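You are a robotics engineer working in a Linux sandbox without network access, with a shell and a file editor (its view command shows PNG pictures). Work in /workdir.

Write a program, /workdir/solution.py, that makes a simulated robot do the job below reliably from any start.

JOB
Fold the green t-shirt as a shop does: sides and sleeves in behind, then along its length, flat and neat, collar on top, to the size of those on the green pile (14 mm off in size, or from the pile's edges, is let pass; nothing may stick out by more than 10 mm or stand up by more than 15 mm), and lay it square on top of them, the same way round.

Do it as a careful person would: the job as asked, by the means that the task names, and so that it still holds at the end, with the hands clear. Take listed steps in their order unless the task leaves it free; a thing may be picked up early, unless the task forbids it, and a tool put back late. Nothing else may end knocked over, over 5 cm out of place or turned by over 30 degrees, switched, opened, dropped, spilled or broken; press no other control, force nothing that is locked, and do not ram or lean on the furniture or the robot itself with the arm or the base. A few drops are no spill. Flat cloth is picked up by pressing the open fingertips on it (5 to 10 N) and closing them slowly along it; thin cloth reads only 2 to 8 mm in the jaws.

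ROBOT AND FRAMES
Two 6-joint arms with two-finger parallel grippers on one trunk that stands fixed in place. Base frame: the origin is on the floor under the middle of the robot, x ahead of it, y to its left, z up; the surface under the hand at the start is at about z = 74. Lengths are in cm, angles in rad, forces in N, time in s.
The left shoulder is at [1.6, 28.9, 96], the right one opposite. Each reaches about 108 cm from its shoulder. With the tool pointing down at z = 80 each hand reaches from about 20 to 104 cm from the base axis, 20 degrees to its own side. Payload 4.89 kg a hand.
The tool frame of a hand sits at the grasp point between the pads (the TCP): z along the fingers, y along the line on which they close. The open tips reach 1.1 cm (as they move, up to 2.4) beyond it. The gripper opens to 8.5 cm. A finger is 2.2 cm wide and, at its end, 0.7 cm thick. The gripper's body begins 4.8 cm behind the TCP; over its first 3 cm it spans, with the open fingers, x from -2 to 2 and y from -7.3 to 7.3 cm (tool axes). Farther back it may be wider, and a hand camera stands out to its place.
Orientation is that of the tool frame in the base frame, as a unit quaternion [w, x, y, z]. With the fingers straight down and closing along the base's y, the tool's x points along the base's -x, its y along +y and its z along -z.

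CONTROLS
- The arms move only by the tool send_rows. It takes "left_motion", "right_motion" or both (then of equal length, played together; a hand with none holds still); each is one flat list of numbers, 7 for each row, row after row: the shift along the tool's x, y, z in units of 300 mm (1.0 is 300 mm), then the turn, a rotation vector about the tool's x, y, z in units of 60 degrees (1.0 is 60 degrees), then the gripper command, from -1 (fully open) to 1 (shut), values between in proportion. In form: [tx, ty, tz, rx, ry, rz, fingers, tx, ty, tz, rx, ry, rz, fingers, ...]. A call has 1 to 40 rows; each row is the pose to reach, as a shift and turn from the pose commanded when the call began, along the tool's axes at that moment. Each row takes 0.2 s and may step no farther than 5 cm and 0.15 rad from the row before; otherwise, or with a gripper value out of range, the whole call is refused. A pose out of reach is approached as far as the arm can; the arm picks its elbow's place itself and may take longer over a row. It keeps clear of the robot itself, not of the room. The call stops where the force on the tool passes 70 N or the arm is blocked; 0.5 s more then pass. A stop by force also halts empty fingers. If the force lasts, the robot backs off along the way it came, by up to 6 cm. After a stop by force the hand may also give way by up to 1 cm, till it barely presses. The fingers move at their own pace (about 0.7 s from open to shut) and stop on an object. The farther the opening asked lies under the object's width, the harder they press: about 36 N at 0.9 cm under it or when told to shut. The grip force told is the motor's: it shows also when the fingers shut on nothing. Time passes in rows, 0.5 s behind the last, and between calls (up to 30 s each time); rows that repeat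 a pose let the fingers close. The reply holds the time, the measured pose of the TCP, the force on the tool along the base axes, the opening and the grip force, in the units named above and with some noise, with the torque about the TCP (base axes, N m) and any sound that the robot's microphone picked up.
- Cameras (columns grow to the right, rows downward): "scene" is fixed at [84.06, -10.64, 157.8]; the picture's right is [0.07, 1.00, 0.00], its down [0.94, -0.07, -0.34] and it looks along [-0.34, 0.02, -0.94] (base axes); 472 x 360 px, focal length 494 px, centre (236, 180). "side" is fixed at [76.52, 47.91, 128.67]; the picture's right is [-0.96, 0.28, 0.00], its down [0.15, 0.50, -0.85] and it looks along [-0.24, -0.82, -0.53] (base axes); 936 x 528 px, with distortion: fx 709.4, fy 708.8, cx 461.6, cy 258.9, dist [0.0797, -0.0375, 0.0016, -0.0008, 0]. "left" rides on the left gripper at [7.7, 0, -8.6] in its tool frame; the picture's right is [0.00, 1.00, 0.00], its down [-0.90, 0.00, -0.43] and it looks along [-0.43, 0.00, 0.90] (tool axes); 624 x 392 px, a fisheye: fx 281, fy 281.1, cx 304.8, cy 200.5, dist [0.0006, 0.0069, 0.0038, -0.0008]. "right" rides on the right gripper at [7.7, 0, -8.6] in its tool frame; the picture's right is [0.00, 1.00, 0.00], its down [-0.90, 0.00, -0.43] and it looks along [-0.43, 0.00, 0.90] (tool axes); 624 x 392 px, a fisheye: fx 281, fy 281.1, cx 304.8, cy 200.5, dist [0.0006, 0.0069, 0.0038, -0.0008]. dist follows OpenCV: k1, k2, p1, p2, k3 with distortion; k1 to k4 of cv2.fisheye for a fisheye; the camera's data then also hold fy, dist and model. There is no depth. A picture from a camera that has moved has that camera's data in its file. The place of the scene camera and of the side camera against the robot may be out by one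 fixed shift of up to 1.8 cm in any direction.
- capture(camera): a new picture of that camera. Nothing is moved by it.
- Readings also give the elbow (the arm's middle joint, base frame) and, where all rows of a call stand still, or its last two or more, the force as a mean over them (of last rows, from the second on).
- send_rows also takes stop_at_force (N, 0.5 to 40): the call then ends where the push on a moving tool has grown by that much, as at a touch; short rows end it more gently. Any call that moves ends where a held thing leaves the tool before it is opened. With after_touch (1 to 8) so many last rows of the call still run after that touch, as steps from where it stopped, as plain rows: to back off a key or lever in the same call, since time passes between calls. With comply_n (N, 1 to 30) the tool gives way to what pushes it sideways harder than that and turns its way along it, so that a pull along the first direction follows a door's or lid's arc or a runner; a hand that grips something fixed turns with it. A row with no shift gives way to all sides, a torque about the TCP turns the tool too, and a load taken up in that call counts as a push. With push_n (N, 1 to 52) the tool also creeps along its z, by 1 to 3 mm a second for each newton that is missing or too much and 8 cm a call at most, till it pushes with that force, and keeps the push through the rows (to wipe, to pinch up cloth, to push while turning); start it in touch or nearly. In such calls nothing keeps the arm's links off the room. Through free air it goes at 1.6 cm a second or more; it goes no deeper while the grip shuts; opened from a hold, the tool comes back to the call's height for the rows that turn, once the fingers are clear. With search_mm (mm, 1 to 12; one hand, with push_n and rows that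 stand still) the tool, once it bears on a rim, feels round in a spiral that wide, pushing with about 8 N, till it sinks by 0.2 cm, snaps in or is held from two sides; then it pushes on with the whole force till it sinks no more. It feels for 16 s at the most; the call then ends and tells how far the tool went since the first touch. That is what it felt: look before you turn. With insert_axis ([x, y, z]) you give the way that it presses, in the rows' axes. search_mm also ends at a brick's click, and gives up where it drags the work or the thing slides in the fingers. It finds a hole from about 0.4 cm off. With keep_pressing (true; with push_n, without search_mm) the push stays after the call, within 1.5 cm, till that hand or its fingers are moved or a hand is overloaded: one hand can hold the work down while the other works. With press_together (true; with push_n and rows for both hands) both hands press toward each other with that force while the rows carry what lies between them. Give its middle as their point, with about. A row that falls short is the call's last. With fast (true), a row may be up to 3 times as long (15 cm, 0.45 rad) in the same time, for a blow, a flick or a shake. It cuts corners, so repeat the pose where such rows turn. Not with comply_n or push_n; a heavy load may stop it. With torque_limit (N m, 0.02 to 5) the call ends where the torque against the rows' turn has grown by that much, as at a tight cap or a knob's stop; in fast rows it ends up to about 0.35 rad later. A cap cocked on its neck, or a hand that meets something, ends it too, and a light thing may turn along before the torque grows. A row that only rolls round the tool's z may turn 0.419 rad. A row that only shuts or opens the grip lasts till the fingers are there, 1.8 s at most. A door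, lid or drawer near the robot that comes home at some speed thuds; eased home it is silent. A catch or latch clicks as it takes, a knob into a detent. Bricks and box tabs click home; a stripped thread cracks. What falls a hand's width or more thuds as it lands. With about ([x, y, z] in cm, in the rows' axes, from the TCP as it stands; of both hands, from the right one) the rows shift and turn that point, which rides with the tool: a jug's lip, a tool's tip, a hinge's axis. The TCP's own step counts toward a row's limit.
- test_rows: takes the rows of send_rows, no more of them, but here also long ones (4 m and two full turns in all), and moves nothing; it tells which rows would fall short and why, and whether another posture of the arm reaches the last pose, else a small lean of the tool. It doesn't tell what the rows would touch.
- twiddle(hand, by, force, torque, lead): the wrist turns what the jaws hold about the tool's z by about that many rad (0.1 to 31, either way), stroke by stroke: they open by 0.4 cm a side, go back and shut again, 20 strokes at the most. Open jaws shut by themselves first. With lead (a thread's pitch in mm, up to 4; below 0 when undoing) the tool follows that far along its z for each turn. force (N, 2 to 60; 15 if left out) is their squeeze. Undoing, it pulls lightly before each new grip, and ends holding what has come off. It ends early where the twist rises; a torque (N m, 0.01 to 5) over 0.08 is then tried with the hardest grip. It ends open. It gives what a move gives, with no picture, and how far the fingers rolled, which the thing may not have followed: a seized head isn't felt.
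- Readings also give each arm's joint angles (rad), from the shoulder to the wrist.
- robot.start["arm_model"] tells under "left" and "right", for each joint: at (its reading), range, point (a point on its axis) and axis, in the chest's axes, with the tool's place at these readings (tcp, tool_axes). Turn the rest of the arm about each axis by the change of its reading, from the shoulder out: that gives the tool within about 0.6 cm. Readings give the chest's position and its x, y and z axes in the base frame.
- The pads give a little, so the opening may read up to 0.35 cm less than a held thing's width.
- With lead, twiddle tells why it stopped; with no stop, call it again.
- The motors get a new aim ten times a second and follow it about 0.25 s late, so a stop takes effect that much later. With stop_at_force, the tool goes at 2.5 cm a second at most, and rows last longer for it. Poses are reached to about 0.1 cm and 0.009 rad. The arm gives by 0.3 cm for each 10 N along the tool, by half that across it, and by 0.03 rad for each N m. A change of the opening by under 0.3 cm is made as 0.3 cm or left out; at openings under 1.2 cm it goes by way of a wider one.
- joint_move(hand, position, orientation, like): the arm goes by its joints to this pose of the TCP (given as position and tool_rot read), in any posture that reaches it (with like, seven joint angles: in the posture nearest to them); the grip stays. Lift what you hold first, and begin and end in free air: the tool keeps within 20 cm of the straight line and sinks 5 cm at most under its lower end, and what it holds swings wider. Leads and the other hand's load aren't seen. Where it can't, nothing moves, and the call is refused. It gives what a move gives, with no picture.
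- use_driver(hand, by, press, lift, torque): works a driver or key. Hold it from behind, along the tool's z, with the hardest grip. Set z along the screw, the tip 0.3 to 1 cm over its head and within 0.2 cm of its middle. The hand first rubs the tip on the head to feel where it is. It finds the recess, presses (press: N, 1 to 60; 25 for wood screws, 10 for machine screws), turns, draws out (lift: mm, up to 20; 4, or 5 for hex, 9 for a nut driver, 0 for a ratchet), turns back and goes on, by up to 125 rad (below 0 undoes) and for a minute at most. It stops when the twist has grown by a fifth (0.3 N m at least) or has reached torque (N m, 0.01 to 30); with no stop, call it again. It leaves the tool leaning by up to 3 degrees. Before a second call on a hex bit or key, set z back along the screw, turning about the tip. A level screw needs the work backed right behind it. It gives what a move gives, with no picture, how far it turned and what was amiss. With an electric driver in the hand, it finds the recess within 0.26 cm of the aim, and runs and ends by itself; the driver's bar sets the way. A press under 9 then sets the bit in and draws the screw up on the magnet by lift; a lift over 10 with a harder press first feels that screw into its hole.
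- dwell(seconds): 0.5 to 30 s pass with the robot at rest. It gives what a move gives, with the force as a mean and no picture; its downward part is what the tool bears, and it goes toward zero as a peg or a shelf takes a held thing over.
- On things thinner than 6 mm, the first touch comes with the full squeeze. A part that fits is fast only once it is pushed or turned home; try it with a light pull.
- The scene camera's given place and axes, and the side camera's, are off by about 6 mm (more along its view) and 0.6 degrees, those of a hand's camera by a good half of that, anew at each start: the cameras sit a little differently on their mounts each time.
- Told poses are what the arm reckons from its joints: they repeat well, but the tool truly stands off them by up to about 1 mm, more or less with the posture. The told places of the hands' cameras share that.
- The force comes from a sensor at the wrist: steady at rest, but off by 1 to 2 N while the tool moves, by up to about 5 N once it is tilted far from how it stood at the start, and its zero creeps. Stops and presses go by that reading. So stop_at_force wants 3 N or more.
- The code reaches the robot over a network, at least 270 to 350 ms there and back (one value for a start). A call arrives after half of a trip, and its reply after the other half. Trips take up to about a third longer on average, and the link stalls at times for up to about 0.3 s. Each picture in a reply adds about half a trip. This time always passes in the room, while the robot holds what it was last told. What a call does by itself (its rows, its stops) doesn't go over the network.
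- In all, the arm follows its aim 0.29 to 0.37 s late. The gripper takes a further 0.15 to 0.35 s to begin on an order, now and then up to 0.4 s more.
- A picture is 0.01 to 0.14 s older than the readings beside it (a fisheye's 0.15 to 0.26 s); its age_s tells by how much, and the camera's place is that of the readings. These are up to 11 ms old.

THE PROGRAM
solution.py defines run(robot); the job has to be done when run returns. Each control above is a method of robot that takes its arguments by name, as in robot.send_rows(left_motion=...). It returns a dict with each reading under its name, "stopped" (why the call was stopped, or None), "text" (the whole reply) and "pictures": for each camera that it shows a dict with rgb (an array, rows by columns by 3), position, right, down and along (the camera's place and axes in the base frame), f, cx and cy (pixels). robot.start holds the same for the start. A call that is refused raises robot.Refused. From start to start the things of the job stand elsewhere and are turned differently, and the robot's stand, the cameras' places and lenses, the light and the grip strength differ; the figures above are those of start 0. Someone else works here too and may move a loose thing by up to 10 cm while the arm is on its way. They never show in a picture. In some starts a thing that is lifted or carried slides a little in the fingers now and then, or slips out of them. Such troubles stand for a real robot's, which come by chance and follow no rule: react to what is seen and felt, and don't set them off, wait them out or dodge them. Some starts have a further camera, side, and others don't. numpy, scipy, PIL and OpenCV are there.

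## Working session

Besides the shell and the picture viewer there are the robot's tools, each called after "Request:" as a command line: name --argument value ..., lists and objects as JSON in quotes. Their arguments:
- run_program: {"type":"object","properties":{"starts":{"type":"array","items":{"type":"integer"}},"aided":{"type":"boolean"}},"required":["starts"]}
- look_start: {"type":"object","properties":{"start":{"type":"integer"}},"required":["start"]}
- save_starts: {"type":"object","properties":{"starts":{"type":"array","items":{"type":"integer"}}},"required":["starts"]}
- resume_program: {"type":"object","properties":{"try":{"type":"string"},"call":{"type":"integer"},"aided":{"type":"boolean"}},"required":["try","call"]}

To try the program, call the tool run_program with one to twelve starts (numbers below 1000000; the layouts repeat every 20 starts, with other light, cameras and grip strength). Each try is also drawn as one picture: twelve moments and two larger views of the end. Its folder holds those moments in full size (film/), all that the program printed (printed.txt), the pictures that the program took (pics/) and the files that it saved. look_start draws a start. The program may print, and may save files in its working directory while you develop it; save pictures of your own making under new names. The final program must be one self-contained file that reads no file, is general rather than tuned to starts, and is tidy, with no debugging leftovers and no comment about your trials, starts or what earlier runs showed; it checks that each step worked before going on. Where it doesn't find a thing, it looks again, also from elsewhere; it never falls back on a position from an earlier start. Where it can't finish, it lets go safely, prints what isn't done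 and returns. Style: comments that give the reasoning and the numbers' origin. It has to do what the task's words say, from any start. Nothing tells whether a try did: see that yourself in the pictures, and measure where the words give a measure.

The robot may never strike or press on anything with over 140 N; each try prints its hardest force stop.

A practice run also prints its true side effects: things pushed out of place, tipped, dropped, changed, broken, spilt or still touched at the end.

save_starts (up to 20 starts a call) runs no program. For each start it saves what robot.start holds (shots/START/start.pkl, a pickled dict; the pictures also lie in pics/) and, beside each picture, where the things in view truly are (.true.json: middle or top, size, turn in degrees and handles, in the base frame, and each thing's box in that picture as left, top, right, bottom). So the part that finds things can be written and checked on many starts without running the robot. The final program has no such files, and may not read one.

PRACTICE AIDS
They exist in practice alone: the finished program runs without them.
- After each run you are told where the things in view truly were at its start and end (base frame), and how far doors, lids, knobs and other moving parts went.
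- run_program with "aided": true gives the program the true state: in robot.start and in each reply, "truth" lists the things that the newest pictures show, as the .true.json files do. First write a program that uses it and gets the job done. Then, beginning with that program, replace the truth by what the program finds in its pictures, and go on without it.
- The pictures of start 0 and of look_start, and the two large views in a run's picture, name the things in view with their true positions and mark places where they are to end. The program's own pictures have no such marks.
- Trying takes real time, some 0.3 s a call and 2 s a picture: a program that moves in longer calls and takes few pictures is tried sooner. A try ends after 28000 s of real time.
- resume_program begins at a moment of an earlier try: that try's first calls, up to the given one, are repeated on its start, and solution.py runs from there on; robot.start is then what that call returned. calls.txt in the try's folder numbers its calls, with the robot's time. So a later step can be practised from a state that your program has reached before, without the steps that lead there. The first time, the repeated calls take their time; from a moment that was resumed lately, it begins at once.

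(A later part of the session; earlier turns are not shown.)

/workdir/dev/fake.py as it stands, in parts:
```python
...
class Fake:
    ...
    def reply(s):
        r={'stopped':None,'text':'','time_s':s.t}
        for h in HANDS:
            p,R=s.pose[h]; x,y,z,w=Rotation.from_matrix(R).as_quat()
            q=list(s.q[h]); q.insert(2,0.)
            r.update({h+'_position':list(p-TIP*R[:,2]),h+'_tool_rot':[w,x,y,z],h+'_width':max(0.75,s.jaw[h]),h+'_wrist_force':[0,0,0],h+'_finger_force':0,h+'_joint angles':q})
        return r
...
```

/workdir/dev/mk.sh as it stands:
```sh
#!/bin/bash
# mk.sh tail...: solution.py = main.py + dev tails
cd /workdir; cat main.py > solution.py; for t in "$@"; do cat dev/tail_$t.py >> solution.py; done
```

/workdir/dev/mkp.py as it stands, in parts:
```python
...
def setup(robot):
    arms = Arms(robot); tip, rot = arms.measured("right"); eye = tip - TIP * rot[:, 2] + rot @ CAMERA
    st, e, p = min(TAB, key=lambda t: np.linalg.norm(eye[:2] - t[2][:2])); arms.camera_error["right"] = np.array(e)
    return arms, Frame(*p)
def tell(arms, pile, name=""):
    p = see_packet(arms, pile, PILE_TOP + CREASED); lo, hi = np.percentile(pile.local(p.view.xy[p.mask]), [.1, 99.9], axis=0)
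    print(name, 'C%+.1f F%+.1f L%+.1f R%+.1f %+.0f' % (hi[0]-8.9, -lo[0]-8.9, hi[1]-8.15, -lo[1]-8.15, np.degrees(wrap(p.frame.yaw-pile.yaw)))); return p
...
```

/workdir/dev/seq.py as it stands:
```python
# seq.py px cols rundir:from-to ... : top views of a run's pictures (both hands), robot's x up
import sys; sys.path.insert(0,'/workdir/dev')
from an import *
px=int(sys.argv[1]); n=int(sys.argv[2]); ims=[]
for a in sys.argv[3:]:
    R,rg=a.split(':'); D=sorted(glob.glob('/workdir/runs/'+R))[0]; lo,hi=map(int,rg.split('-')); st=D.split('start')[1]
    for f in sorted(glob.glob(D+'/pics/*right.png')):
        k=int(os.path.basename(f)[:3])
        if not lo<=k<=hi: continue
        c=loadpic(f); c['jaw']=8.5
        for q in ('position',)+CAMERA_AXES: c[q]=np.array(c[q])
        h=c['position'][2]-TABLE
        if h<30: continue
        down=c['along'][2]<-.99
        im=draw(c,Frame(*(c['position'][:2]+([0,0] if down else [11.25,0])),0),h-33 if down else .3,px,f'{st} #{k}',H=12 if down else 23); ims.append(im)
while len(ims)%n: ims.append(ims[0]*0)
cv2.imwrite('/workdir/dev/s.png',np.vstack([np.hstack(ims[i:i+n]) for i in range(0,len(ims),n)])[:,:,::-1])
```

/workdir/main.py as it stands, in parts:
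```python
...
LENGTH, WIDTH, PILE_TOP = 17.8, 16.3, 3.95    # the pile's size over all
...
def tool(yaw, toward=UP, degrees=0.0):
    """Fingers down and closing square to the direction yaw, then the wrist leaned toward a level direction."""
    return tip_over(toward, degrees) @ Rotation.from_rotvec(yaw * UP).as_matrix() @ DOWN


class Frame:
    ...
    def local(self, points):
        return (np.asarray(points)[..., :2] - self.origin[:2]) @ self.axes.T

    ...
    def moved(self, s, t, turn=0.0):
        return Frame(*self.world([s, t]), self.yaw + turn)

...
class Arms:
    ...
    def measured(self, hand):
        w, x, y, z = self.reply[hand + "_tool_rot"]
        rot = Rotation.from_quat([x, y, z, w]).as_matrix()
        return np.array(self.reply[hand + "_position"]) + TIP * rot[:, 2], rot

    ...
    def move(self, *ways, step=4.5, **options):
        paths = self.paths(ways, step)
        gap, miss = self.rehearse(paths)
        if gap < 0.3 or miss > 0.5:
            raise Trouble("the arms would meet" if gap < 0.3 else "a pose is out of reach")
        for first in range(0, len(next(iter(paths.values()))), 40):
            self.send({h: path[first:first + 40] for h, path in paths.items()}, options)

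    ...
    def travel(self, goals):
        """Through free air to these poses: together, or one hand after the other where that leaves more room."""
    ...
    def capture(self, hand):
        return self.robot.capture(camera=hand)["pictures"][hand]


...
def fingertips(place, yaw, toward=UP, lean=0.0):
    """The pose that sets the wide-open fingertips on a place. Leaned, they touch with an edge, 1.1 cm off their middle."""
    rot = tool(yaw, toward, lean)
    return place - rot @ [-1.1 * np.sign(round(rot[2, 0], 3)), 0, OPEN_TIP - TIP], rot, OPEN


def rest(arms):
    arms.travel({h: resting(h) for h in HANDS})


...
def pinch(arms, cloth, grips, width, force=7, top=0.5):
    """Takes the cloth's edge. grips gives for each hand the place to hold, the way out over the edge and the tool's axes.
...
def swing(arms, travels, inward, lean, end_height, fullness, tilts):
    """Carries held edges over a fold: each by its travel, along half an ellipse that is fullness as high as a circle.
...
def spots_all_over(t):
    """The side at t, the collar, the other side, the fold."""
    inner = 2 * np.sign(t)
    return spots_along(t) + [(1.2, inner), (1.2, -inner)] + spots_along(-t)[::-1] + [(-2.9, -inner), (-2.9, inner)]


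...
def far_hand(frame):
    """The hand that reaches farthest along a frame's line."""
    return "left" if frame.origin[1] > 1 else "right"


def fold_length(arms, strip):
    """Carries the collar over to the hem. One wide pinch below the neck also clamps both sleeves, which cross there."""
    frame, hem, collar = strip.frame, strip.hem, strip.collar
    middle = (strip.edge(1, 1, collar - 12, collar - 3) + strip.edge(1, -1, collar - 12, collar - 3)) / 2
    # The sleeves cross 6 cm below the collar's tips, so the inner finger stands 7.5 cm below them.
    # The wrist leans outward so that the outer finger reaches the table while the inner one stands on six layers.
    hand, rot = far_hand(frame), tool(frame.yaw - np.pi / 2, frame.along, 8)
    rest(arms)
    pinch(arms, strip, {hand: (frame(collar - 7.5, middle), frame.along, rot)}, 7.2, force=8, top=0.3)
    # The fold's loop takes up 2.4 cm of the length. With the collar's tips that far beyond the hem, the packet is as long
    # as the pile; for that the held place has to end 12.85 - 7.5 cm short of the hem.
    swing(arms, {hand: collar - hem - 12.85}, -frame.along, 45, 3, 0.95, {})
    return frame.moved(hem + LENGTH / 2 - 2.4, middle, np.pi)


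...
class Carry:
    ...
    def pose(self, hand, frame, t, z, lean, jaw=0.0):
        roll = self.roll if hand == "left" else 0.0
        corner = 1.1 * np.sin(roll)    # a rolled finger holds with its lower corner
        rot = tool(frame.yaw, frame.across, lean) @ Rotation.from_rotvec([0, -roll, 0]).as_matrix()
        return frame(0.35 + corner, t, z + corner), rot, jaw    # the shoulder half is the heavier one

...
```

```bash
cd /workdir && python3 - <<'EOF'
s=open('main.py').read()
old=s[s.index("    # The sleeves cross 6 cm below"):s.index("    return frame.moved(hem + LENGTH / 2 - 2.4")]
new='''    # The front of the neck lies 5.2 cm below the collar's tips, and the sleeves cross at 6 cm. The inner finger stands 3 cm
    # farther in than the neck: with less the front may drop out of the jaws, and then the shoulders curl in.
    # The wrist leans outward so that the outer finger keeps to the table that far, while the inner one is on six layers.
    hand, depth, rot = far_hand(frame), 8.2, tool(frame.yaw - np.pi / 2, frame.along, 7)
    rest(arms)
    pinch(arms, strip, {hand: (frame(collar - depth, middle), frame.along, rot)}, depth - 0.5, force=8, top=0.3)
    # The collar's tips are carried to 2.15 cm beyond the hem. With what the fold's loop takes up, that gives the pile's length.
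    swing(arms, {hand: collar - hem + 2.15 - 2 * depth}, -frame.along, 44, 3, 0.95, {})
'''
open('main.py','w').write(s.replace(old,new))
EOF
dev/mk.sh; cp main.py dev/main_119.py; awk 'length>128' main.py; OMP_NUM_THREADS=1 timeout 550 python3 dev/fake.py | cut -c1-150 | tail -22
```

```text
0 calls 128 t 287 cpu 6 gap 1.3 table 3.1 ymin -60.2 ik 0.05 |  The shirt measures 17.8 x 16.0 cm; its edges lie -0.5 to +0.1 cm beyond the pile's.
1 calls 128 t 283 cpu 6 gap 1.3 table 3.9 ymin -50.1 ik 0.05 |  The shirt measures 17.8 x 16.0 cm; its edges lie -0.5 to +0.1 cm beyond the pile's.
2 calls 128 t 284 cpu 6 gap 1.3 table 3.9 ymin -51.5 ik 0.05 |  The shirt measures 17.7 x 16.0 cm; its edges lie -0.5 to +0.1 cm beyond the pile's.
3 calls 128 t 286 cpu 6 gap 1.6 table 3.9 ymin -47.0 ik 0.05 |  The shirt measures 17.8 x 16.0 cm; its edges lie -0.5 to +0.1 cm beyond the pile's.
4 calls 128 t 284 cpu 5 gap 1.3 table 3.9 ymin -50.3 ik 0.05 |  The shirt measures 17.8 x 16.0 cm; its edges lie -0.5 to +0.1 cm beyond the pile's.
5 calls 128 t 283 cpu 5 gap 1.3 table 3.9 ymin -50.3 ik 0.05 |  The shirt measures 17.8 x 16.0 cm; its edges lie -0.5 to +0.1 cm beyond the pile's.
6 calls 128 t 284 cpu 6 gap 1.3 table 3.9 ymin -50.6 ik 0.05 |  The shirt measures 17.7 x 16.0 cm; its edges lie -0.5 to +0.1 cm beyond the pile's.
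7 calls 128 t 284 cpu 5 gap 1.3 table 3.9 ymin -55.1 ik 0.05 | pat 3.4 The shirt measures 17.7 x 16.0 cm; its edges lie -0.5 to +0.1 cm beyond the pil
8 calls 128 t 283 cpu 6 gap 1.3 table 3.9 ymin -50.4 ik 0.05 |  The shirt measures 17.7 x 16.0 cm; its edges lie -0.5 to +0.1 cm beyond the pile's.
9 calls 128 t 284 cpu 6 gap 1.3 table 3.9 ymin -53.6 ik 0.05 | pat 3.8 The shirt measures 17.7 x 16.0 cm; its edges lie -0.5 to +0.1 cm beyond the pil
10 calls 128 t 282 cpu 7 gap 1.3 table 3.9 ymin -49.1 ik 0.05 |  The shirt measures 17.8 x 16.1 cm; its edges lie -0.5 to +0.2 cm beyond the pile's.
11 calls 128 t 284 cpu 7 gap 1.3 table 3.9 ymin -50.8 ik 0.05 |  The shirt measures 17.8 x 16.1 cm; its edges lie -0.5 to +0.1 cm beyond the pile's.
12 calls 128 t 284 cpu 6 gap 1.3 table 3.9 ymin -53.6 ik 0.05 | pat 3.6 The shirt measures 17.8 x 16.0 cm; its edges lie -0.5 to +0.1 cm beyond the pi
13 calls 128 t 283 cpu 6 gap 1.3 table 3.9 ymin -50.6 ik 0.05 |  The shirt measures 17.8 x 16.0 cm; its edges lie -0.5 to +0.2 cm beyond the pile's.
14 calls 128 t 284 cpu 6 gap 1.3 table 3.9 ymin -49.1 ik 0.05 |  The shirt measures 17.8 x 16.0 cm; its edges lie -0.5 to +0.1 cm beyond the pile's.
15 calls 128 t 284 cpu 6 gap 1.3 table 3.9 ymin -51.8 ik 0.05 |  The shirt measures 17.7 x 16.0 cm; its edges lie -0.5 to +0.1 cm beyond the pile's.
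16 calls 128 t 286 cpu 6 gap 1.3 table 3.9 ymin -56.0 ik 0.05 |  The shirt measures 17.8 x 16.0 cm; its edges lie -0.5 to +0.1 cm beyond the pile's.
17 calls 128 t 283 cpu 6 gap 1.3 table 3.9 ymin -51.1 ik 0.05 |  The shirt measures 17.7 x 16.0 cm; its edges lie -0.5 to +0.1 cm beyond the pile's.
18 calls 128 t 283 cpu 6 gap 1.3 table 3.9 ymin -47.8 ik 0.05 |  The shirt measures 17.8 x 16.1 cm; its edges lie -0.4 to +0.2 cm beyond the pile's.
19 calls 128 t 286 cpu 6 gap 1.4 table 3.9 ymin -51.7 ik 0.05 |  The shirt measures 17.8 x 16.1 cm; its edges lie -0.4 to +0.1 cm beyond the pile's.
```

Request:
run_program --starts '[140,141,143,145,147,149,151,152,154,156,157,159]'

```text
start 140: the program ran to its end; ended at 406 s after 210 calls; force stops 0; side effects: none; picture: runs/119_start140/film.png
truly, at the start (base frame, cm): green t-shirt middle [75.6, -7.5, 74.2], its own corners (two of the hem, then the upper outer ends) [[56.2, 4.4, 74.2], [58.6, -22.4, 74.4], [86.1, -27.5, 74.3], [82.5, 14.1, 74.3]], the middle of its top edge [91.6, -6.1, 74.2], 100% lying open; duster middle [71.2, 28.1, 75.8], its own corners [[68.7, 39.2, 74.5], [70.5, 29.6, 74.1], [80.1, 19.6, 74.8], [65.1, 30.9, 74.3]], 25% lying open; folded green t-shirt middle [72.5, -46.5, 77.0], turned -114.0 degrees; folded green t-shirt middle [72.2, -46.4, 75.0], turned -117.0 degrees
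truly, at the end (base frame, cm): green t-shirt middle [70.4, -49.3, 77.7], its own corners (two of the hem, then the upper outer ends) [[78.4, -48.9, 78.9], [75.8, -54.3, 76.1], [74.0, -48.1, 79.3], [71.4, -53.5, 75.7]], the middle of its top edge [77.8, -54.7, 77.2], 29% lying open; duster middle [71.2, 28.1, 75.8], its own corners [[68.7, 39.2, 74.5], [70.5, 29.6, 74.1], [80.1, 19.6, 74.8], [65.1, 30.9, 74.3]], 25% lying open; folded green t-shirt middle [73.7, -43.0, 77.0], turned -111.0 degrees; folded green t-shirt middle [73.1, -44.3, 75.0], turned -114.0 degrees
The shirt measures 20.7 x 17.2 cm; its edges lie -0.1 to +2.8 cm beyond the pile's.
The shirt does not lie folded and square on the pile: it sticks out by 2.8 cm, and its size is off, and it is not the same way round

start 141: the program ran to its end; ended at 280 s after 140 calls; force stops 0; side effects: none; picture: runs/119_start141/film.png
truly, at the start (base frame, cm): green t-shirt middle [68.5, -0.4, 74.2], its own corners (two of the hem, then the upper outer ends) [[52.3, 15.4, 74.2], [48.6, -11.2, 74.4], [74.3, -22.3, 74.3], [80.0, 19.1, 74.3]], the middle of its top edge [84.4, -2.6, 74.2], 100% lying open; folded green t-shirt middle [70.4, -34.8, 77.0], turned -77.0 degrees; folded green t-shirt middle [70.1, -34.0, 75.0], turned -80.0 degrees; duster middle [61.2, 38.0, 75.8], its own corners [[58.7, 49.2, 74.5], [60.5, 39.5, 74.1], [70.2, 29.5, 74.8], [55.1, 40.9, 74.3]], 25% lying open
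truly, at the end (base frame, cm): green t-shirt middle [69.6, -34.6, 79.0], its own corners (two of the hem, then the upper outer ends) [[76.0, -29.9, 79.0], [77.6, -37.4, 79.0], [70.6, -30.0, 79.4], [74.0, -37.5, 78.8]], the middle of its top edge [78.1, -33.1, 78.2], 30% lying open; duster middle [61.2, 38.0, 75.8], its own corners [[58.7, 49.2, 74.5], [60.5, 39.5, 74.1], [70.2, 29.5, 74.8], [55.1, 40.9, 74.3]], 25% lying open; folded green t-shirt middle [70.4, -34.8, 77.0], turned -77.0 degrees; folded green t-shirt middle [70.1, -34.0, 75.0], turned -80.0 degrees
The shirt measures 18.0 x 16.0 cm; its edges lie -0.2 to +0.3 cm beyond the pile's.

start 143: the program ran to its end; ended at 313 s after 152 calls; force stops 0; side effects: none; picture: runs/119_start143/film.png
truly, at the start (base frame, cm): green t-shirt middle [67.7, 3.4, 74.2], its own corners (two of the hem, then the upper outer ends) [[49.3, 16.6, 74.2], [49.6, -10.3, 74.4], [76.7, -17.4, 74.3], [76.2, 24.4, 74.3]], the middle of its top edge [83.7, 3.6, 74.2], 100% lying open; duster middle [61.2, 38.0, 75.8], its own corners [[58.7, 49.2, 74.5], [60.5, 39.5, 74.1], [70.2, 29.5, 74.8], [55.1, 40.9, 74.3]], 25% lying open; folded green t-shirt middle [45.8, -27.3, 77.0], turned -73.0 degrees; folded green t-shirt middle [45.4, -26.5, 75.0], turned -75.0 degrees
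truly, at the end (base frame, cm): green t-shirt middle [45.0, -27.6, 79.0], its own corners (two of the hem, then the upper outer ends) [[51.1, -22.7, 79.0], [52.5, -28.6, 79.0], [46.2, -23.2, 79.5], [49.4, -30.8, 79.0]], the middle of its top edge [53.3, -25.2, 78.2], 29% lying open; folded green t-shirt middle [45.8, -27.3, 77.0], turned -73.0 degrees; folded green t-shirt middle [45.4, -26.5, 75.0], turned -75.0 degrees; duster middle [61.2, 38.0, 75.8], its own corners [[58.7, 49.2, 74.5], [60.5, 39.5, 74.1], [70.2, 29.5, 74.8], [55.1, 40.9, 74.3]], 25% lying open
The shirt measures 17.9 x 15.6 cm; its edges lie -0.3 to +0.2 cm beyond the pile's.

start 145: the program ran to its end; ended at 294 s after 149 calls; force stops 0; side effects: none; picture: runs/119_start145/film.png
truly, at the start (base frame, cm): green t-shirt middle [60.2, 0.4, 74.2], its own corners (two of the hem, then the upper outer ends) [[44.2, 16.4, 74.2], [40.3, -10.2, 74.4], [65.8, -21.5, 74.3], [72.0, 19.8, 74.3]], the middle of its top edge [76.2, -2.0, 74.2], 100% lying open; folded green t-shirt middle [69.6, -34.6, 77.0], turned -69.0 degrees; folded green t-shirt middle [69.2, -33.9, 75.0], turned -72.0 degrees; duster middle [61.2, 38.0, 75.8], its own corners [[58.7, 49.2, 74.5], [60.5, 39.5, 74.1], [70.2, 29.5, 74.8], [55.1, 40.9, 74.3]], 25% lying open
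truly, at the end (base frame, cm): green t-shirt middle [68.8, -34.5, 79.0], its own corners (two of the hem, then the upper outer ends) [[74.8, -28.9, 79.0], [77.3, -36.1, 79.0], [69.1, -29.8, 79.5], [73.5, -36.5, 78.8]], the middle of its top edge [77.0, -31.7, 78.4], 30% lying open; duster middle [61.2, 38.0, 75.8], its own corners [[58.7, 49.2, 74.5], [60.5, 39.5, 74.1], [70.2, 29.5, 74.8], [55.1, 40.9, 74.3]], 25% lying open; folded green t-shirt middle [69.6, -34.6, 77.0], turned -69.0 degrees; folded green t-shirt middle [69.2, -33.9, 75.0], turned -72.0 degrees
The shirt measures 17.7 x 16.0 cm; its edges lie -0.3 to +0.3 cm beyond the pile's.

start 147: the program ran to its end; ended at 281 s after 140 calls; force stops 0; side effects: none; picture: runs/119_start147/film.png
truly, at the start (base frame, cm): green t-shirt middle [69.1, 1.4, 74.2], its own corners (two of the hem, then the upper outer ends) [[52.8, 17.2, 74.2], [49.3, -9.5, 74.4], [75.0, -20.4, 74.3], [80.5, 21.0, 74.3]], the middle of its top edge [85.0, -0.7, 74.2], 100% lying open; folded green t-shirt middle [64.3, -40.4, 77.0], turned -63.0 degrees; folded green t-shirt middle [63.7, -39.8, 75.0], turned -66.0 degrees; duster middle [61.2, 38.0, 75.8], its own corners [[58.7, 49.2, 74.5], [60.5, 39.5, 74.1], [70.2, 29.5, 74.8], [55.1, 40.9, 74.3]], 25% lying open
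truly, at the end (base frame, cm): green t-shirt middle [63.5, -40.5, 79.0], its own corners (two of the hem, then the upper outer ends) [[68.4, -34.7, 79.0], [71.2, -40.6, 78.9], [63.8, -36.2, 79.5], [67.8, -42.4, 79.0]], the middle of its top edge [71.5, -36.5, 78.2], 30% lying open; duster middle [61.2, 38.0, 75.8], its own corners [[58.7, 49.2, 74.5], [60.5, 39.5, 74.1], [70.2, 29.5, 74.8], [55.1, 40.9, 74.3]], 25% lying open; folded green t-shirt middle [64.3, -40.4, 77.0], turned -63.0 degrees; folded green t-shirt middle [63.7, -39.8, 75.0], turned -66.0 degrees
The shirt measures 18.1 x 16.1 cm; its edges lie -0.3 to +0.3 cm beyond the pile's.

start 149: the program ran to its end; ended at 280 s after 141 calls; force stops 0; side effects: none; picture: runs/119_start149/film.png
truly, at the start (base frame, cm): green t-shirt middle [68.9, 2.0, 74.2], its own corners (two of the hem, then the upper outer ends) [[49.9, 14.4, 74.2], [51.5, -12.5, 74.4], [78.8, -18.3, 74.3], [76.4, 23.4, 74.3]], the middle of its top edge [84.9, 3.0, 74.2], 100% lying open; folded green t-shirt middle [60.8, -38.2, 77.0], turned -58.0 degrees; folded green t-shirt middle [60.2, -38.0, 75.0], turned -60.0 degrees; duster middle [61.2, 38.1, 75.8], its own corners [[58.7, 49.2, 74.5], [60.5, 39.6, 74.1], [70.1, 29.6, 74.8], [55.1, 40.9, 74.3]], 25% lying open
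truly, at the end (base frame, cm): green t-shirt middle [60.4, -38.6, 79.0], its own corners (two of the hem, then the upper outer ends) [[65.2, -31.8, 79.0], [68.5, -37.5, 78.9], [59.8, -33.8, 79.5], [65.0, -39.4, 79.0]], the middle of its top edge [67.7, -34.1, 78.5], 30% lying open; folded green t-shirt middle [60.8, -38.2, 77.0], turned -58.0 degrees; duster middle [61.2, 38.1, 75.8], its own corners [[58.7, 49.2, 74.5], [60.5, 39.6, 74.1], [70.1, 29.6, 74.8], [55.1, 40.9, 74.3]], 25% lying open; folded green t-shirt middle [60.2, -38.0, 75.0], turned -60.0 degrees
The shirt measures 17.6 x 16.0 cm; its edges lie -0.3 to +0.3 cm beyond the pile's.

start 151: the program ran to its end; ended at 276 s after 140 calls; force stops 0; side effects: none; picture: runs/119_start151/film.png
truly, at the start (base frame, cm): green t-shirt middle [57.2, 0.2, 74.2], its own corners (two of the hem, then the upper outer ends) [[37.2, 10.9, 74.2], [41.1, -15.7, 74.4], [68.9, -19.2, 74.3], [62.8, 22.2, 74.3]], the middle of its top edge [73.1, 2.6, 74.2], 100% lying open; duster middle [61.2, 38.0, 75.8], its own corners [[58.7, 49.2, 74.5], [60.5, 39.5, 74.1], [70.2, 29.5, 74.8], [55.1, 40.9, 74.3]], 25% lying open; folded green t-shirt middle [58.6, -36.1, 77.0], turned -80.0 degrees; folded green t-shirt middle [58.3, -35.2, 75.0], turned -82.0 degrees
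truly, at the end (base frame, cm): green t-shirt middle [57.8, -36.3, 79.0], its own corners (two of the hem, then the upper outer ends) [[64.3, -32.3, 79.0], [65.1, -38.1, 79.0], [59.1, -32.0, 79.4], [61.6, -39.8, 79.0]], the middle of its top edge [66.5, -34.8, 78.2], 29% lying open; folded green t-shirt middle [58.6, -36.1, 77.0], turned -80.0 degrees; folded green t-shirt middle [58.3, -35.2, 75.0], turned -82.0 degrees; duster middle [61.2, 38.0, 75.8], its own corners [[58.7, 49.2, 74.5], [60.5, 39.5, 74.1], [70.2, 29.5, 74.8], [55.1, 40.9, 74.3]], 25% lying open
The shirt measures 18.0 x 15.7 cm; its edges lie -0.3 to +0.2 cm beyond the pile's.

start 152: the program ran to its end; ended at 317 s after 155 calls; force stops 0; side effects: none; picture: runs/119_start152/film.png
truly, at the start (base frame, cm): green t-shirt middle [63.3, -2.5, 74.2], its own corners (two of the hem, then the upper outer ends) [[45.4, 11.4, 74.2], [44.8, -15.6, 74.4], [71.5, -23.6, 74.3], [72.5, 18.2, 74.3]], the middle of its top edge [79.3, -2.9, 74.2], 100% lying open; folded green t-shirt middle [55.4, -39.1, 77.0], turned -112.0 degrees; folded green t-shirt middle [55.1, -39.1, 75.0], turned -115.0 degrees; duster middle [61.2, 38.0, 75.8], its own corners [[58.7, 49.2, 74.5], [60.5, 39.5, 74.1], [70.2, 29.5, 74.8], [55.1, 40.9, 74.3]], 25% lying open
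truly, at the end (base frame, cm): green t-shirt middle [54.8, -38.4, 79.0], its own corners (two of the hem, then the upper outer ends) [[62.9, -39.0, 79.0], [60.3, -44.2, 79.0], [58.2, -34.8, 79.6], [56.3, -42.8, 79.0]], the middle of its top edge [62.7, -42.0, 78.6], 29% lying open; folded green t-shirt middle [55.4, -39.1, 77.0], turned -112.0 degrees; folded green t-shirt middle [55.1, -39.1, 75.0], turned -115.0 degrees; duster middle [61.2, 38.0, 75.8], its own corners [[58.7, 49.2, 74.5], [60.5, 39.5, 74.1], [70.2, 29.5, 74.8], [55.1, 40.9, 74.3]], 25% lying open
The shirt measures 17.7 x 15.6 cm; its edges lie -0.5 to +0.2 cm beyond the pile's.

start 154: the program ran to its end; ended at 291 s after 140 calls; force stops 0; side effects: none; picture: runs/119_start154/film.png
truly, at the start (base frame, cm): green t-shirt middle [68.0, 3.3, 74.2], its own corners (two of the hem, then the upper outer ends) [[49.3, 16.2, 74.2], [50.2, -10.7, 74.4], [77.4, -17.3, 74.3], [76.1, 24.4, 74.3]], the middle of its top edge [84.0, 3.8, 74.2], 100% lying open; duster middle [61.2, 38.0, 75.8], its own corners [[58.7, 49.2, 74.5], [60.5, 39.5, 74.1], [70.2, 29.5, 74.8], [55.1, 40.9, 74.3]], 25% lying open; folded green t-shirt middle [71.2, -33.3, 77.0], turned -111.0 degrees; folded green t-shirt middle [70.9, -33.3, 75.0], turned -114.0 degrees
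truly, at the end (base frame, cm): green t-shirt middle [70.7, -33.4, 79.0], its own corners (two of the hem, then the upper outer ends) [[79.0, -33.2, 79.0], [76.4, -39.0, 79.0], [73.8, -30.0, 79.4], [72.2, -37.5, 79.2]], the middle of its top edge [78.8, -36.4, 78.5], 29% lying open; duster middle [61.2, 38.0, 75.8], its own corners [[58.7, 49.2, 74.5], [60.5, 39.5, 74.1], [70.2, 29.5, 74.8], [55.1, 40.9, 74.3]], 25% lying open; folded green t-shirt middle [71.2, -33.2, 77.0], turned -111.0 degrees; folded green t-shirt middle [70.9, -33.3, 75.0], turned -114.0 degrees
The shirt measures 17.4 x 15.8 cm; its edges lie -0.4 to +0.2 cm beyond the pile's.

start 156: the program ran to its end; ended at 276 s after 140 calls; force stops 0; side effects: none; picture: runs/119_start156/film.png
truly, at the start (base frame, cm): green t-shirt middle [66.1, -11.4, 74.2], its own corners (two of the hem, then the upper outer ends) [[48.2, 2.4, 74.2], [47.7, -24.5, 74.4], [74.5, -32.5, 74.3], [75.4, 9.3, 74.3]], the middle of its top edge [82.2, -11.8, 74.2], 100% lying open; duster middle [61.2, 28.0, 75.8], its own corners [[58.7, 39.2, 74.5], [60.5, 29.5, 74.1], [70.1, 19.5, 74.8], [55.1, 30.9, 74.3]], 25% lying open; folded green t-shirt middle [46.8, -41.6, 77.0], turned -72.0 degrees; folded green t-shirt middle [46.5, -40.9, 75.0], turned -75.0 degrees
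truly, at the end (base frame, cm): green t-shirt middle [46.2, -41.4, 79.0], its own corners (two of the hem, then the upper outer ends) [[52.1, -36.3, 79.0], [53.7, -42.2, 79.0], [47.1, -36.9, 79.5], [50.2, -43.7, 79.0]], the middle of its top edge [54.7, -39.3, 78.2], 29% lying open; folded green t-shirt middle [46.8, -41.6, 77.0], turned -72.0 degrees; duster middle [61.2, 28.0, 75.8], its own corners [[58.7, 39.2, 74.5], [60.5, 29.5, 74.1], [70.1, 19.5, 74.8], [55.1, 30.9, 74.3]], 25% lying open; folded green t-shirt middle [46.5, -40.9, 75.0], turned -75.0 degrees
The shirt measures 17.7 x 15.8 cm; its edges lie -0.3 to +0.2 cm beyond the pile's.

start 157: the program ran to its end; ended at 283 s after 141 calls; force stops 0; side effects: none; picture: runs/119_start157/film.png
truly, at the start (base frame, cm): green t-shirt middle [63.4, -4.8, 74.2], its own corners (two of the hem, then the upper outer ends) [[44.6, 7.9, 74.2], [45.7, -19.0, 74.4], [73.0, -25.3, 74.3], [71.2, 16.5, 74.3]], the middle of its top edge [79.4, -4.1, 74.2], 100% lying open; folded green t-shirt middle [54.5, -29.7, 77.0], turned -60.0 degrees; folded green t-shirt middle [54.0, -29.4, 75.0], turned -63.0 degrees; duster middle [66.2, 33.1, 75.8], its own corners [[63.7, 44.2, 74.5], [65.5, 34.6, 74.1], [75.1, 24.6, 74.8], [60.1, 35.9, 74.3]], 25% lying open
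truly, at the end (base frame, cm): green t-shirt middle [53.7, -30.0, 79.0], its own corners (two of the hem, then the upper outer ends) [[58.4, -24.8, 79.0], [60.8, -30.0, 78.9], [53.6, -25.0, 79.5], [58.8, -31.7, 79.0]], the middle of its top edge [61.9, -25.5, 78.2], 30% lying open; folded green t-shirt middle [54.6, -29.7, 77.0], turned -60.0 degrees; folded green t-shirt middle [54.0, -29.4, 75.0], turned -63.0 degrees; duster middle [66.2, 33.1, 75.8], its own corners [[63.7, 44.2, 74.5], [65.5, 34.6, 74.1], [75.1, 24.6, 74.8], [60.1, 35.9, 74.3]], 25% lying open
The shirt measures 18.4 x 15.5 cm; its edges lie -0.4 to +0.3 cm beyond the pile's.

start 159: the program ran to its end; ended at 290 s after 140 calls; force stops 0; side effects: none; picture: runs/119_start159/film.png
truly, at the start (base frame, cm): green t-shirt middle [60.4, -5.7, 74.2], its own corners (two of the hem, then the upper outer ends) [[41.7, 7.2, 74.2], [42.6, -19.7, 74.4], [69.8, -26.3, 74.3], [68.5, 15.5, 74.3]], the middle of its top edge [76.4, -5.2, 74.2], 100% lying open; folded green t-shirt middle [45.5, -32.8, 77.0], turned -91.0 degrees; folded green t-shirt middle [45.1, -32.7, 75.0], turned -94.0 degrees; duster middle [61.2, 33.1, 75.8], its own corners [[58.7, 44.2, 74.5], [60.5, 34.6, 74.1], [70.1, 24.6, 74.8], [55.1, 35.9, 74.3]], 25% lying open
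truly, at the end (base frame, cm): green t-shirt middle [44.6, -33.0, 79.0], its own corners (two of the hem, then the upper outer ends) [[51.8, -30.5, 79.0], [51.3, -37.2, 79.0], [47.0, -28.6, 79.5], [47.8, -36.7, 78.9]], the middle of its top edge [53.6, -33.4, 78.2], 30% lying open; folded green t-shirt middle [45.5, -32.7, 77.0], turned -91.0 degrees; folded green t-shirt middle [45.1, -32.7, 75.0], turned -94.0 degrees; duster middle [61.2, 33.1, 75.8], its own corners [[58.7, 44.2, 74.5], [60.5, 34.6, 74.1], [70.1, 24.6, 74.8], [55.1, 35.9, 74.3]], 25% lying open
The shirt measures 18.1 x 15.9 cm; its edges lie -0.3 to +0.3 cm beyond the pile's.
```

```bash
cd /workdir; OMP_NUM_THREADS=1 python3 dev/an.py 119 230 8 ad | cut -c1-330; cp dev/s.png dev/s1.png; python3 dev/seq.py 280 5 '119_start140:84-400'; grep capture runs/119_start140/calls.txt | cut -d' ' -f1 | tr '\n' ' '; ls runs/119_start140/pics/*.png | xargs -n1 basename | sed 's/.png//' | tr '\n' ' '
```

```text
140 87:15.9x15.0(15.0)d0.9 | 90:15.9x15.0(15.0)d1.0 | 105:17.3x15.0(15.0)d0.9 | 133:17.8x15.5(15.6)d0.8 | pile err -0.1 +0.1 -0.5 | C-0.0 F+0.1 L+0.2 R-0.5 -2 | C-0.1 F+0.4 L+0.9 R-0.2 -1 | C-0.2 F+0.4 L+1.1 R+0.3 -2 | C-0.3 F+0.4 L+1.4 R+0.6 +86 | C-0.3 F+0.4 L+1.9 R+0.8 +87 | C-0.3 F+0.2 L+2.9 R+1.3 +89 | C-0.2 F+0.1 L+2.9 R+2
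141 87:17.5x15.0(15.1)d0.4 | 116:18.0x15.6(15.9)d0.1 | pile err -0.1 +0.1 -0.1 | C-0.3 F+0.1 L+0.3 R-0.4 -1 | C-0.2 F+0.3 L+0.4 R-0.3 -2
143 86:17.3x15.0(15.2)d0.8 | 102:17.1x15.0(15.3)d0.9 | 130:17.7x15.5(15.9)d0.8 | pile err -0.0 +0.0 +0.4 | C-0.2 F+0.1 L-0.3 R+0.1 -1 | C-0.3 F+0.3 L-0.3 R+0.1 -1
145 86:17.2x15.1(15.1)d0.6 | 115:17.6x15.7(16.0)d0.4 | pile err -0.1 -0.0 -0.1 | C-0.3 F-0.0 L+0.2 R-0.2 -1 | C-0.4 F+0.1 L+0.4 R-0.2 -1 | C-0.4 F+0.1 L+0.3 R-0.1 -1
147 86:17.4x15.1(15.2)d0.5 | 115:18.1x15.6(15.8)d0.6 | pile err +0.1 +0.1 +0.0 | C-0.0 F-0.0 L-0.1 R-0.2 -1 | C-0.0 F+0.2 L+0.3 R-0.4 -1
149 86:17.3x15.3(15.3)d0.1 | 117:17.7x15.7(16.1)d0.1 | pile err +0.0 +0.2 +0.6 | C-0.2 F-0.3 L+0.1 R-0.1 -0 | C-0.3 F-0.2 L+0.2 R-0.0 +0
151 86:17.3x14.9(15.0)d0.3 | 115:18.1x15.4(15.7)d0.3 | pile err -0.1 +0.1 +0.6 | C-0.4 F+0.2 L-0.2 R-0.2 +0 | C-0.4 F+0.3 L-0.1 R-0.2 -0
152 87:16.1x14.7(14.7)d0.2 | 90:16.0x14.7(14.7)d0.2 | 105:17.2x14.8(14.8)d0.3 | 134:17.6x15.4(15.6)d0.1 | pile err +0.0 +0.0 -0.2 | C-0.4 F+0.1 L-0.5 R-0.3 -2 | C-0.4 F+0.2 L+0.1 R-0.5 -1
154 87:17.1x15.4(15.4)d0.4 | 116:17.5x15.9(16.1)d0.4 | pile err -0.1 +0.0 -0.1 | C-0.3 F-0.4 L-0.4 R+0.0 +1 | C-0.4 F-0.4 L-0.1 R+0.2 +1
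156 86:17.5x15.5(15.5)d0.4 | 115:17.8x15.9(15.9)d0.3 | pile err -0.1 +0.1 +0.1 | C-0.3 F-0.2 L-0.1 R-0.2 -1 | C-0.3 F-0.1 L+0.3 R-0.4 -1
157 87:17.4x15.2(15.3)d0.0 | 117:18.4x15.8(16.0)d0.4 | pile err +0.1 +0.0 +0.3 | C+0.1 F+0.1 L-0.2 R-0.3 -0 | C+0.2 F+0.2 L+0.0 R-0.5 -0
159 87:17.5x15.0(14.9)d0.5 | 116:18.0x15.5(15.7)d0.3 | pile err +0.1 +0.1 -0.3 | C-0.0 F+0.0 L-0.4 R+0.2 -2 | C-0.0 F+0.2 L-0.3 R+0.3 -2
3 6 9 12 15 18 19 28 31 32 41 44 45 54 58 66 69 81 106 109 113 114 120 127 152 163 174 185 196 207 000_left 000_right 000_scene 000_side 003_right 007_right 011_right 015_right 019_right 023_left 024_right 037_right 041_left 042_right 054_right 058_right 059_left 071_right 076_right 087_right 090_right 105_right 133_right 137_right 141_right 142_left 149_right 158_right 185_right 197_right 209_right 221_right 233_right 245_right 
```

View /workdir/dev/s.png

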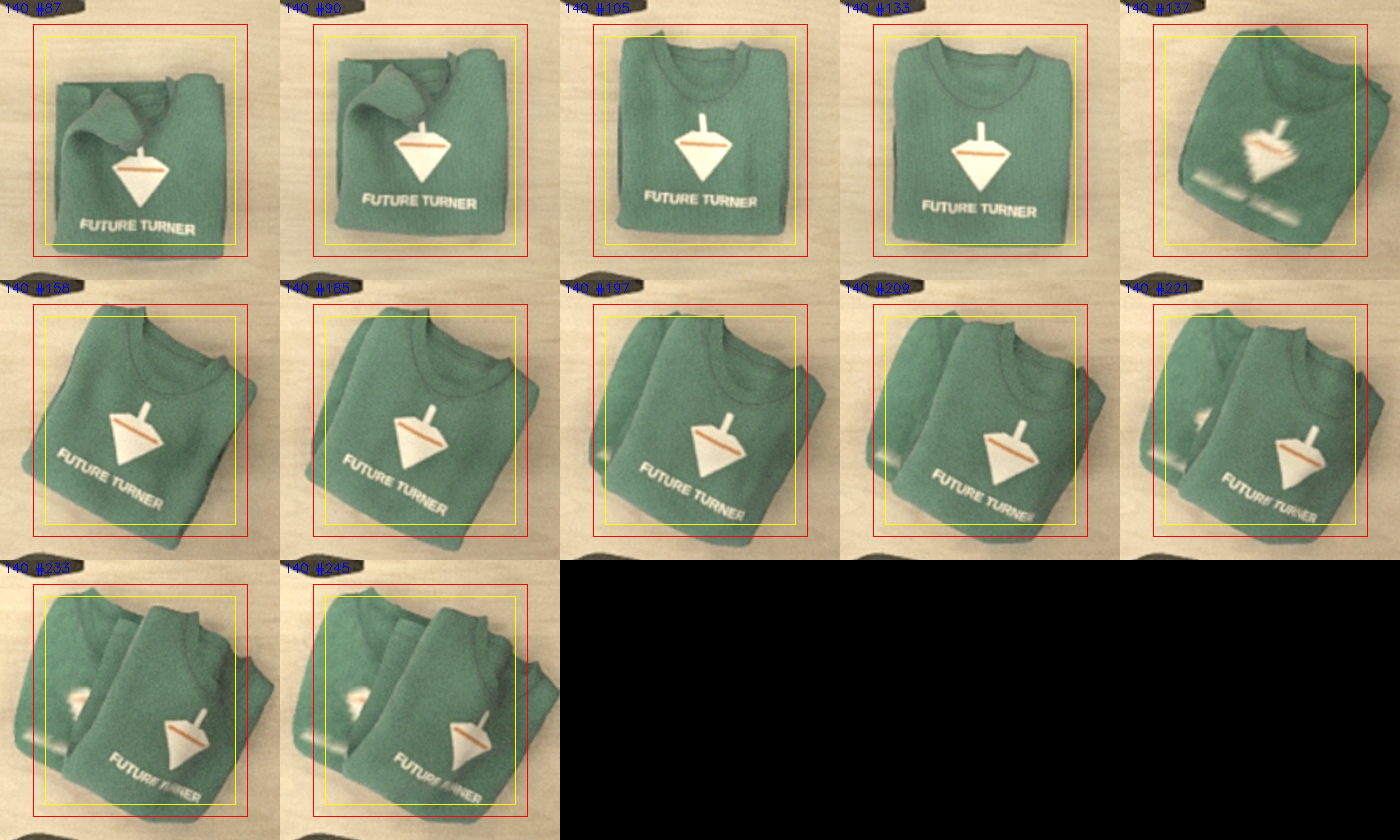

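View /workdir/dev/s1.png

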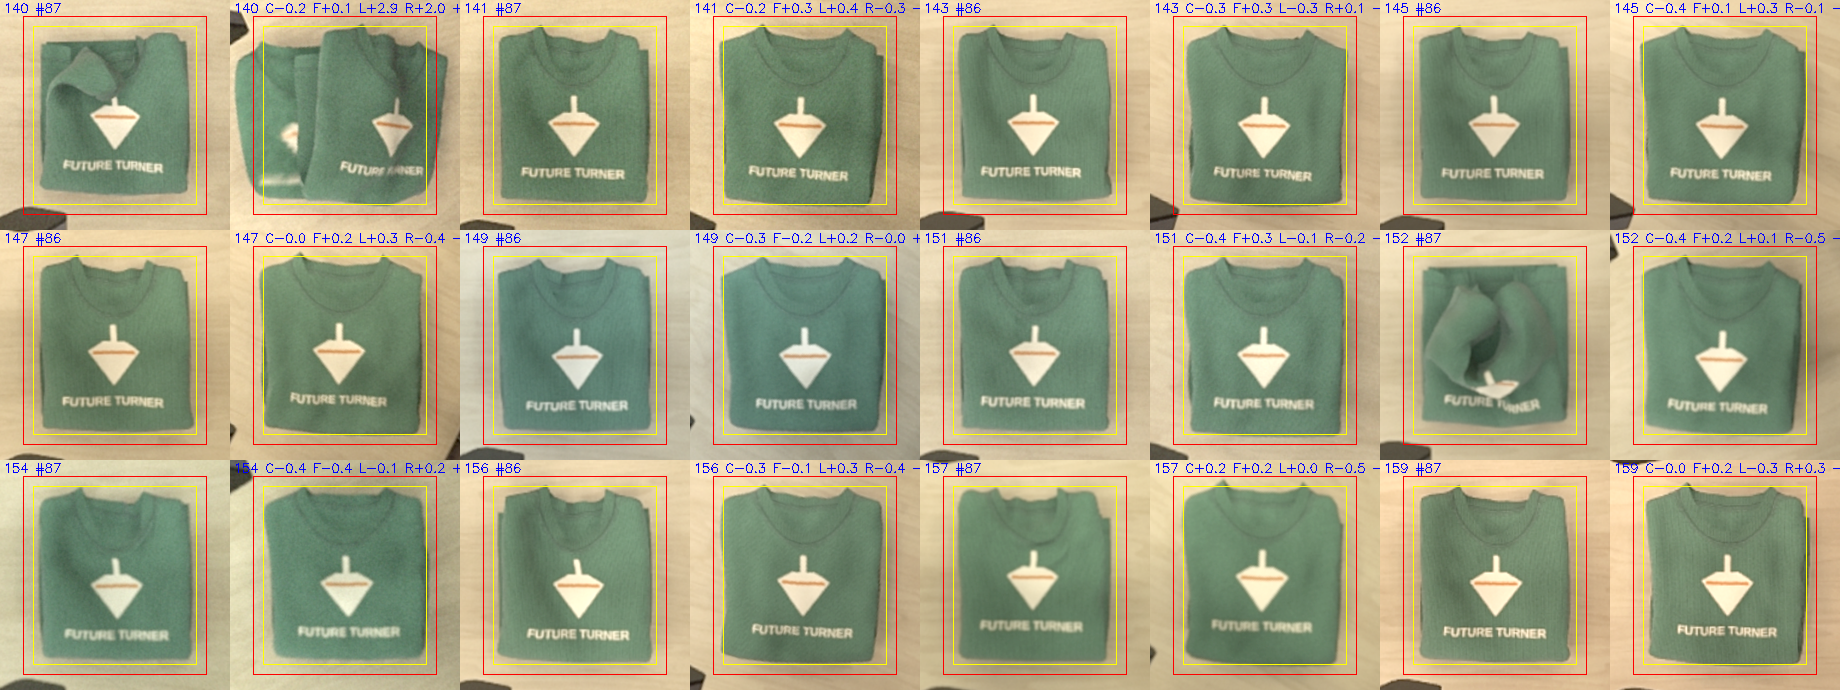

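```bash
cd /workdir && cat dev/mkp.py; cat dev/tail_p.py; cat dev/tail_truth.py; OMP_NUM_THREADS=1 python3 dev/an.py 088_start100,106_start120 230 8 d | cut -c1-300
```

```text
# mkp.py starts(comma) tail...: solution.py = main + table of calibrations and true piles, chosen by the right hand's place
import sys; sys.path.insert(0,'/workdir/dev')
from an import *
T=[]
for st in map(int,sys.argv[1].split(',')):
    D=sorted(glob.glob(f'/workdir/runs/*_start{st}'))[0]; p=truth(st); T.append((st,[round(float(x),5) for x in cal(D)],[float(p.origin[0]),float(p.origin[1]),float(p.yaw)]))
    print(st,[int(l.split()[0]) for l in open(D+'/calls.txt') if 'capture' in l][-8:])
s=open('/workdir/main.py').read()+f'''
TAB = {T}
def setup(robot):
    arms = Arms(robot); tip, rot = arms.measured("right"); eye = tip - TIP * rot[:, 2] + rot @ CAMERA
    st, e, p = min(TAB, key=lambda t: np.linalg.norm(eye[:2] - t[2][:2])); arms.camera_error["right"] = np.array(e)
    return arms, Frame(*p)
def tell(arms, pile, name=""):
    p = see_packet(arms, pile, PILE_TOP + CREASED); lo, hi = np.percentile(pile.local(p.view.xy[p.mask]), [.1, 99.9], axis=0)
    print(name, 'C%+.1f F%+.1f L%+.1f R%+.1f %+.0f' % (hi[0]-8.9, -lo[0]-8.9, hi[1]-8.15, -lo[1]-8.15, np.degrees(wrap(p.frame.yaw-pile.yaw)))); return p
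'''
for t in sys.argv[2:]: s+=open(f'/workdir/dev/tail_{t}.py').read()
open('/workdir/solution.py','w').write(s)

def pats(arms, frame, z, spots, low=0.2):
    def at(s, t, lean, height, rows=1):
        return {"right": fingertips(frame(s, t, z + height), frame.yaw + np.pi / 2, frame.across, lean), "rows": rows}
    arms.travel({"right": at(*spots[0], 7)["right"]})
    for s, t, lean in spots:
        arms.move(at(s, t, lean, 4.4), at(s, t, lean, 4.4), at(s, t, lean, low, 2), at(s, t, lean, low, 2))
        arms.move(at(s, t, lean, 4.4))
    arms.move(at(0, 0, 15, 9))
def run(robot):
    arms, pile = setup(robot)
    S = (-2.7, -0.3, 2)
    for t in (5.2, -5.2, 6.4, -4.8, -4.8):
        pats(arms, pile, PILE_TOP, [(s, t, 25) for s in S]); p = tell(arms, pile, "t %.1f" % t)


# ---- dev tail
def _capture(self, hand):
    r = self.robot.capture(camera=hand)
    self.truth = r.get("truth", [])
    return r["pictures"][hand]
Arms.capture = _capture
def _wrap(f):
    def g(arms, *a, **k):
        out = f(arms, *a, **k)
        for t in arms.truth:
            if t["name"] == "green t-shirt": print("    top %.2f" % (t["top_z"] - TABLE), end="", flush=True)
        return out
    return g
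see_folded = _wrap(see_folded)
100 86:17.4x15.1(15.1)d0.0 | 115:17.9x15.6(15.6)d0.4 | pile err -0.0 -0.1 -0.5 | C-0.2 F-0.1 L+0.3 R-0.5 -1 | C-0.3 F+0.1 L+1.1 R-0.7 -1
120 86:17.4x15.0(15.2)d0.3 | 115:17.8x15.8(16.2)d0.4 | pile err +0.0 +0.1 -0.4 | C+0.1 F-0.2 L+0.2 R-0.2 -4 | C+0.1 F-0.1 L+0.1 R-0.1 -4
```

```bash
cd /workdir && cat > dev/tail_p.py <<'EOF'

def slabs(arms, pile):
    T = arms.robot.capture(camera="scene").get("truth", [])
    o = " slab " + " ".join("%+.2f,%+.2f" % tuple(pile.local(t["centre"])) for t in sorted(T, key=lambda t: -t["centre"][2]) if t["name"].startswith("folded"))
    return o + "".join(" shirt %+.2f,%+.2f top %.2f" % (*pile.local(t["centre"]), t["top_z"] - 78) for t in T if t["name"] == "green t-shirt")
def pats(arms, frame, z, spots, low=0.2, lean=25):
    def at(s, t, height, rows=1):
        return {"right": fingertips(frame(s, t, z + height), frame.yaw + np.pi / 2, frame.across, lean), "rows": rows}
    arms.travel({"right": at(*spots[0], 7)["right"]})
    for s, t in spots:
        arms.move(at(s, t, 4.4), at(s, t, 4.4), at(s, t, low, 2), at(s, t, low, 2))
        F = np.array(arms.reply["right_wrist_force"]); d = arms.measured("right")[0] - arms.pose["right"][0]
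        arms.move(at(s, t, 4.4))
        print("%+.1f %+.1f F %+.0f %+.0f %+.0f d %+.2f %+.2f %+.2f" % (s, t, *(frame.axes @ F[:2]), F[2], *(frame.axes @ d[:2]), d[2]), slabs(arms, frame))
    arms.move(at(0, 0, 9))
def run(robot):
    arms, pile = setup(robot); print(slabs(arms, pile))
    pats(arms, pile.moved(-0.1, 0.1), PILE_TOP, spots_all_over(-6)); tell(arms, pile)
EOF
python3 dev/mkp.py 140 p
```

```text
140 [120, 127, 152, 163, 174, 185, 196, 207]
```

Request:
resume_program --try "119_start140" --call 126 --aided true

```text
start 140: the program ran to its end; ended at 320 s after 36 calls; force stops 0; side effects: none; picture: runs/120_start140/film.png
truly, at the start (base frame, cm): green t-shirt middle [75.6, -7.5, 74.2], its own corners (two of the hem, then the upper outer ends) [[56.2, 4.4, 74.2], [58.6, -22.4, 74.4], [86.1, -27.5, 74.3], [82.5, 14.1, 74.3]], the middle of its top edge [91.6, -6.1, 74.2], 100% lying open; duster middle [71.2, 28.1, 75.8], its own corners [[68.7, 39.2, 74.5], [70.5, 29.6, 74.1], [80.1, 19.6, 74.8], [65.1, 30.9, 74.3]], 25% lying open; folded green t-shirt middle [72.5, -46.5, 77.0], turned -114.0 degrees; folded green t-shirt middle [72.2, -46.4, 75.0], turned -117.0 degrees
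truly, at the end (base frame, cm): green t-shirt middle [72.1, -45.7, 79.0], its own corners (two of the hem, then the upper outer ends) [[79.9, -45.8, 79.0], [76.9, -51.3, 78.9], [76.0, -43.1, 79.4], [72.8, -50.7, 79.0]], the middle of its top edge [80.1, -49.4, 78.2], 30% lying open; folded green t-shirt middle [72.5, -46.5, 77.0], turned -114.0 degrees; folded green t-shirt middle [72.2, -46.4, 75.0], turned -117.0 degrees; duster middle [71.2, 28.1, 75.8], its own corners [[68.7, 39.2, 74.5], [70.5, 29.6, 74.1], [80.1, 19.6, 74.8], [65.1, 30.9, 74.3]], 25% lying open
 slab +0.00,+0.00 -0.31,-0.03 shirt -0.74,+0.44 top 3.20
-2.7 -6.0 F -1 -3 +11 d -0.06 -0.06 +0.40  slab +0.10,-0.10 -0.21,-0.13 shirt -0.65,+0.11 top 3.20
-0.3 -6.0 F -2 -4 +10 d +0.01 -0.07 +0.37  slab +0.10,-0.10 -0.21,-0.13 shirt -0.62,-0.20 top 3.20
+2.0 -6.0 F -2 -4 +10 d -0.04 -0.08 +0.32  slab +0.06,-0.01 -0.21,-0.13 shirt -0.63,-0.43 top 3.20
+1.2 -2.0 F -3 -1 +7 d -0.13 +0.06 +0.27  slab +0.06,-0.01 -0.21,-0.13 shirt -0.63,-0.43 top 3.20
+1.2 +2.0 F -2 -0 +9 d -0.07 +0.07 +0.38  slab +0.06,-0.01 -0.21,-0.13 shirt -0.63,-0.43 top 3.10
+2.0 +6.0 F -2 +2 +8 d -0.05 +0.20 +0.35  slab +0.10,-0.10 -0.21,-0.13 shirt -0.62,-0.20 top 2.60
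-0.3 +6.0 F -1 +3 +9 d -0.08 +0.23 +0.40  slab +0.10,-0.10 -0.21,-0.13 shirt -0.60,+0.24 top 2.60
-2.7 +6.0 F -2 +1 +8 d -0.08 +0.16 +0.38  slab +0.10,-0.10 -0.21,-0.13 shirt -0.59,+0.47 top 2.60
-2.9 +2.0 F -0 +1 +7 d +0.05 +0.00 +0.33  slab +0.10,-0.10 -0.21,-0.13 shirt -0.59,+0.47 top 2.60
-2.9 -2.0 F -1 -2 +9 d +0.06 -0.00 +0.34  slab +0.10,-0.10 -0.21,-0.13 shirt -0.59,+0.47 top 2.60
 C-0.0 F+0.2 L+0.4 R-0.7 -2
```

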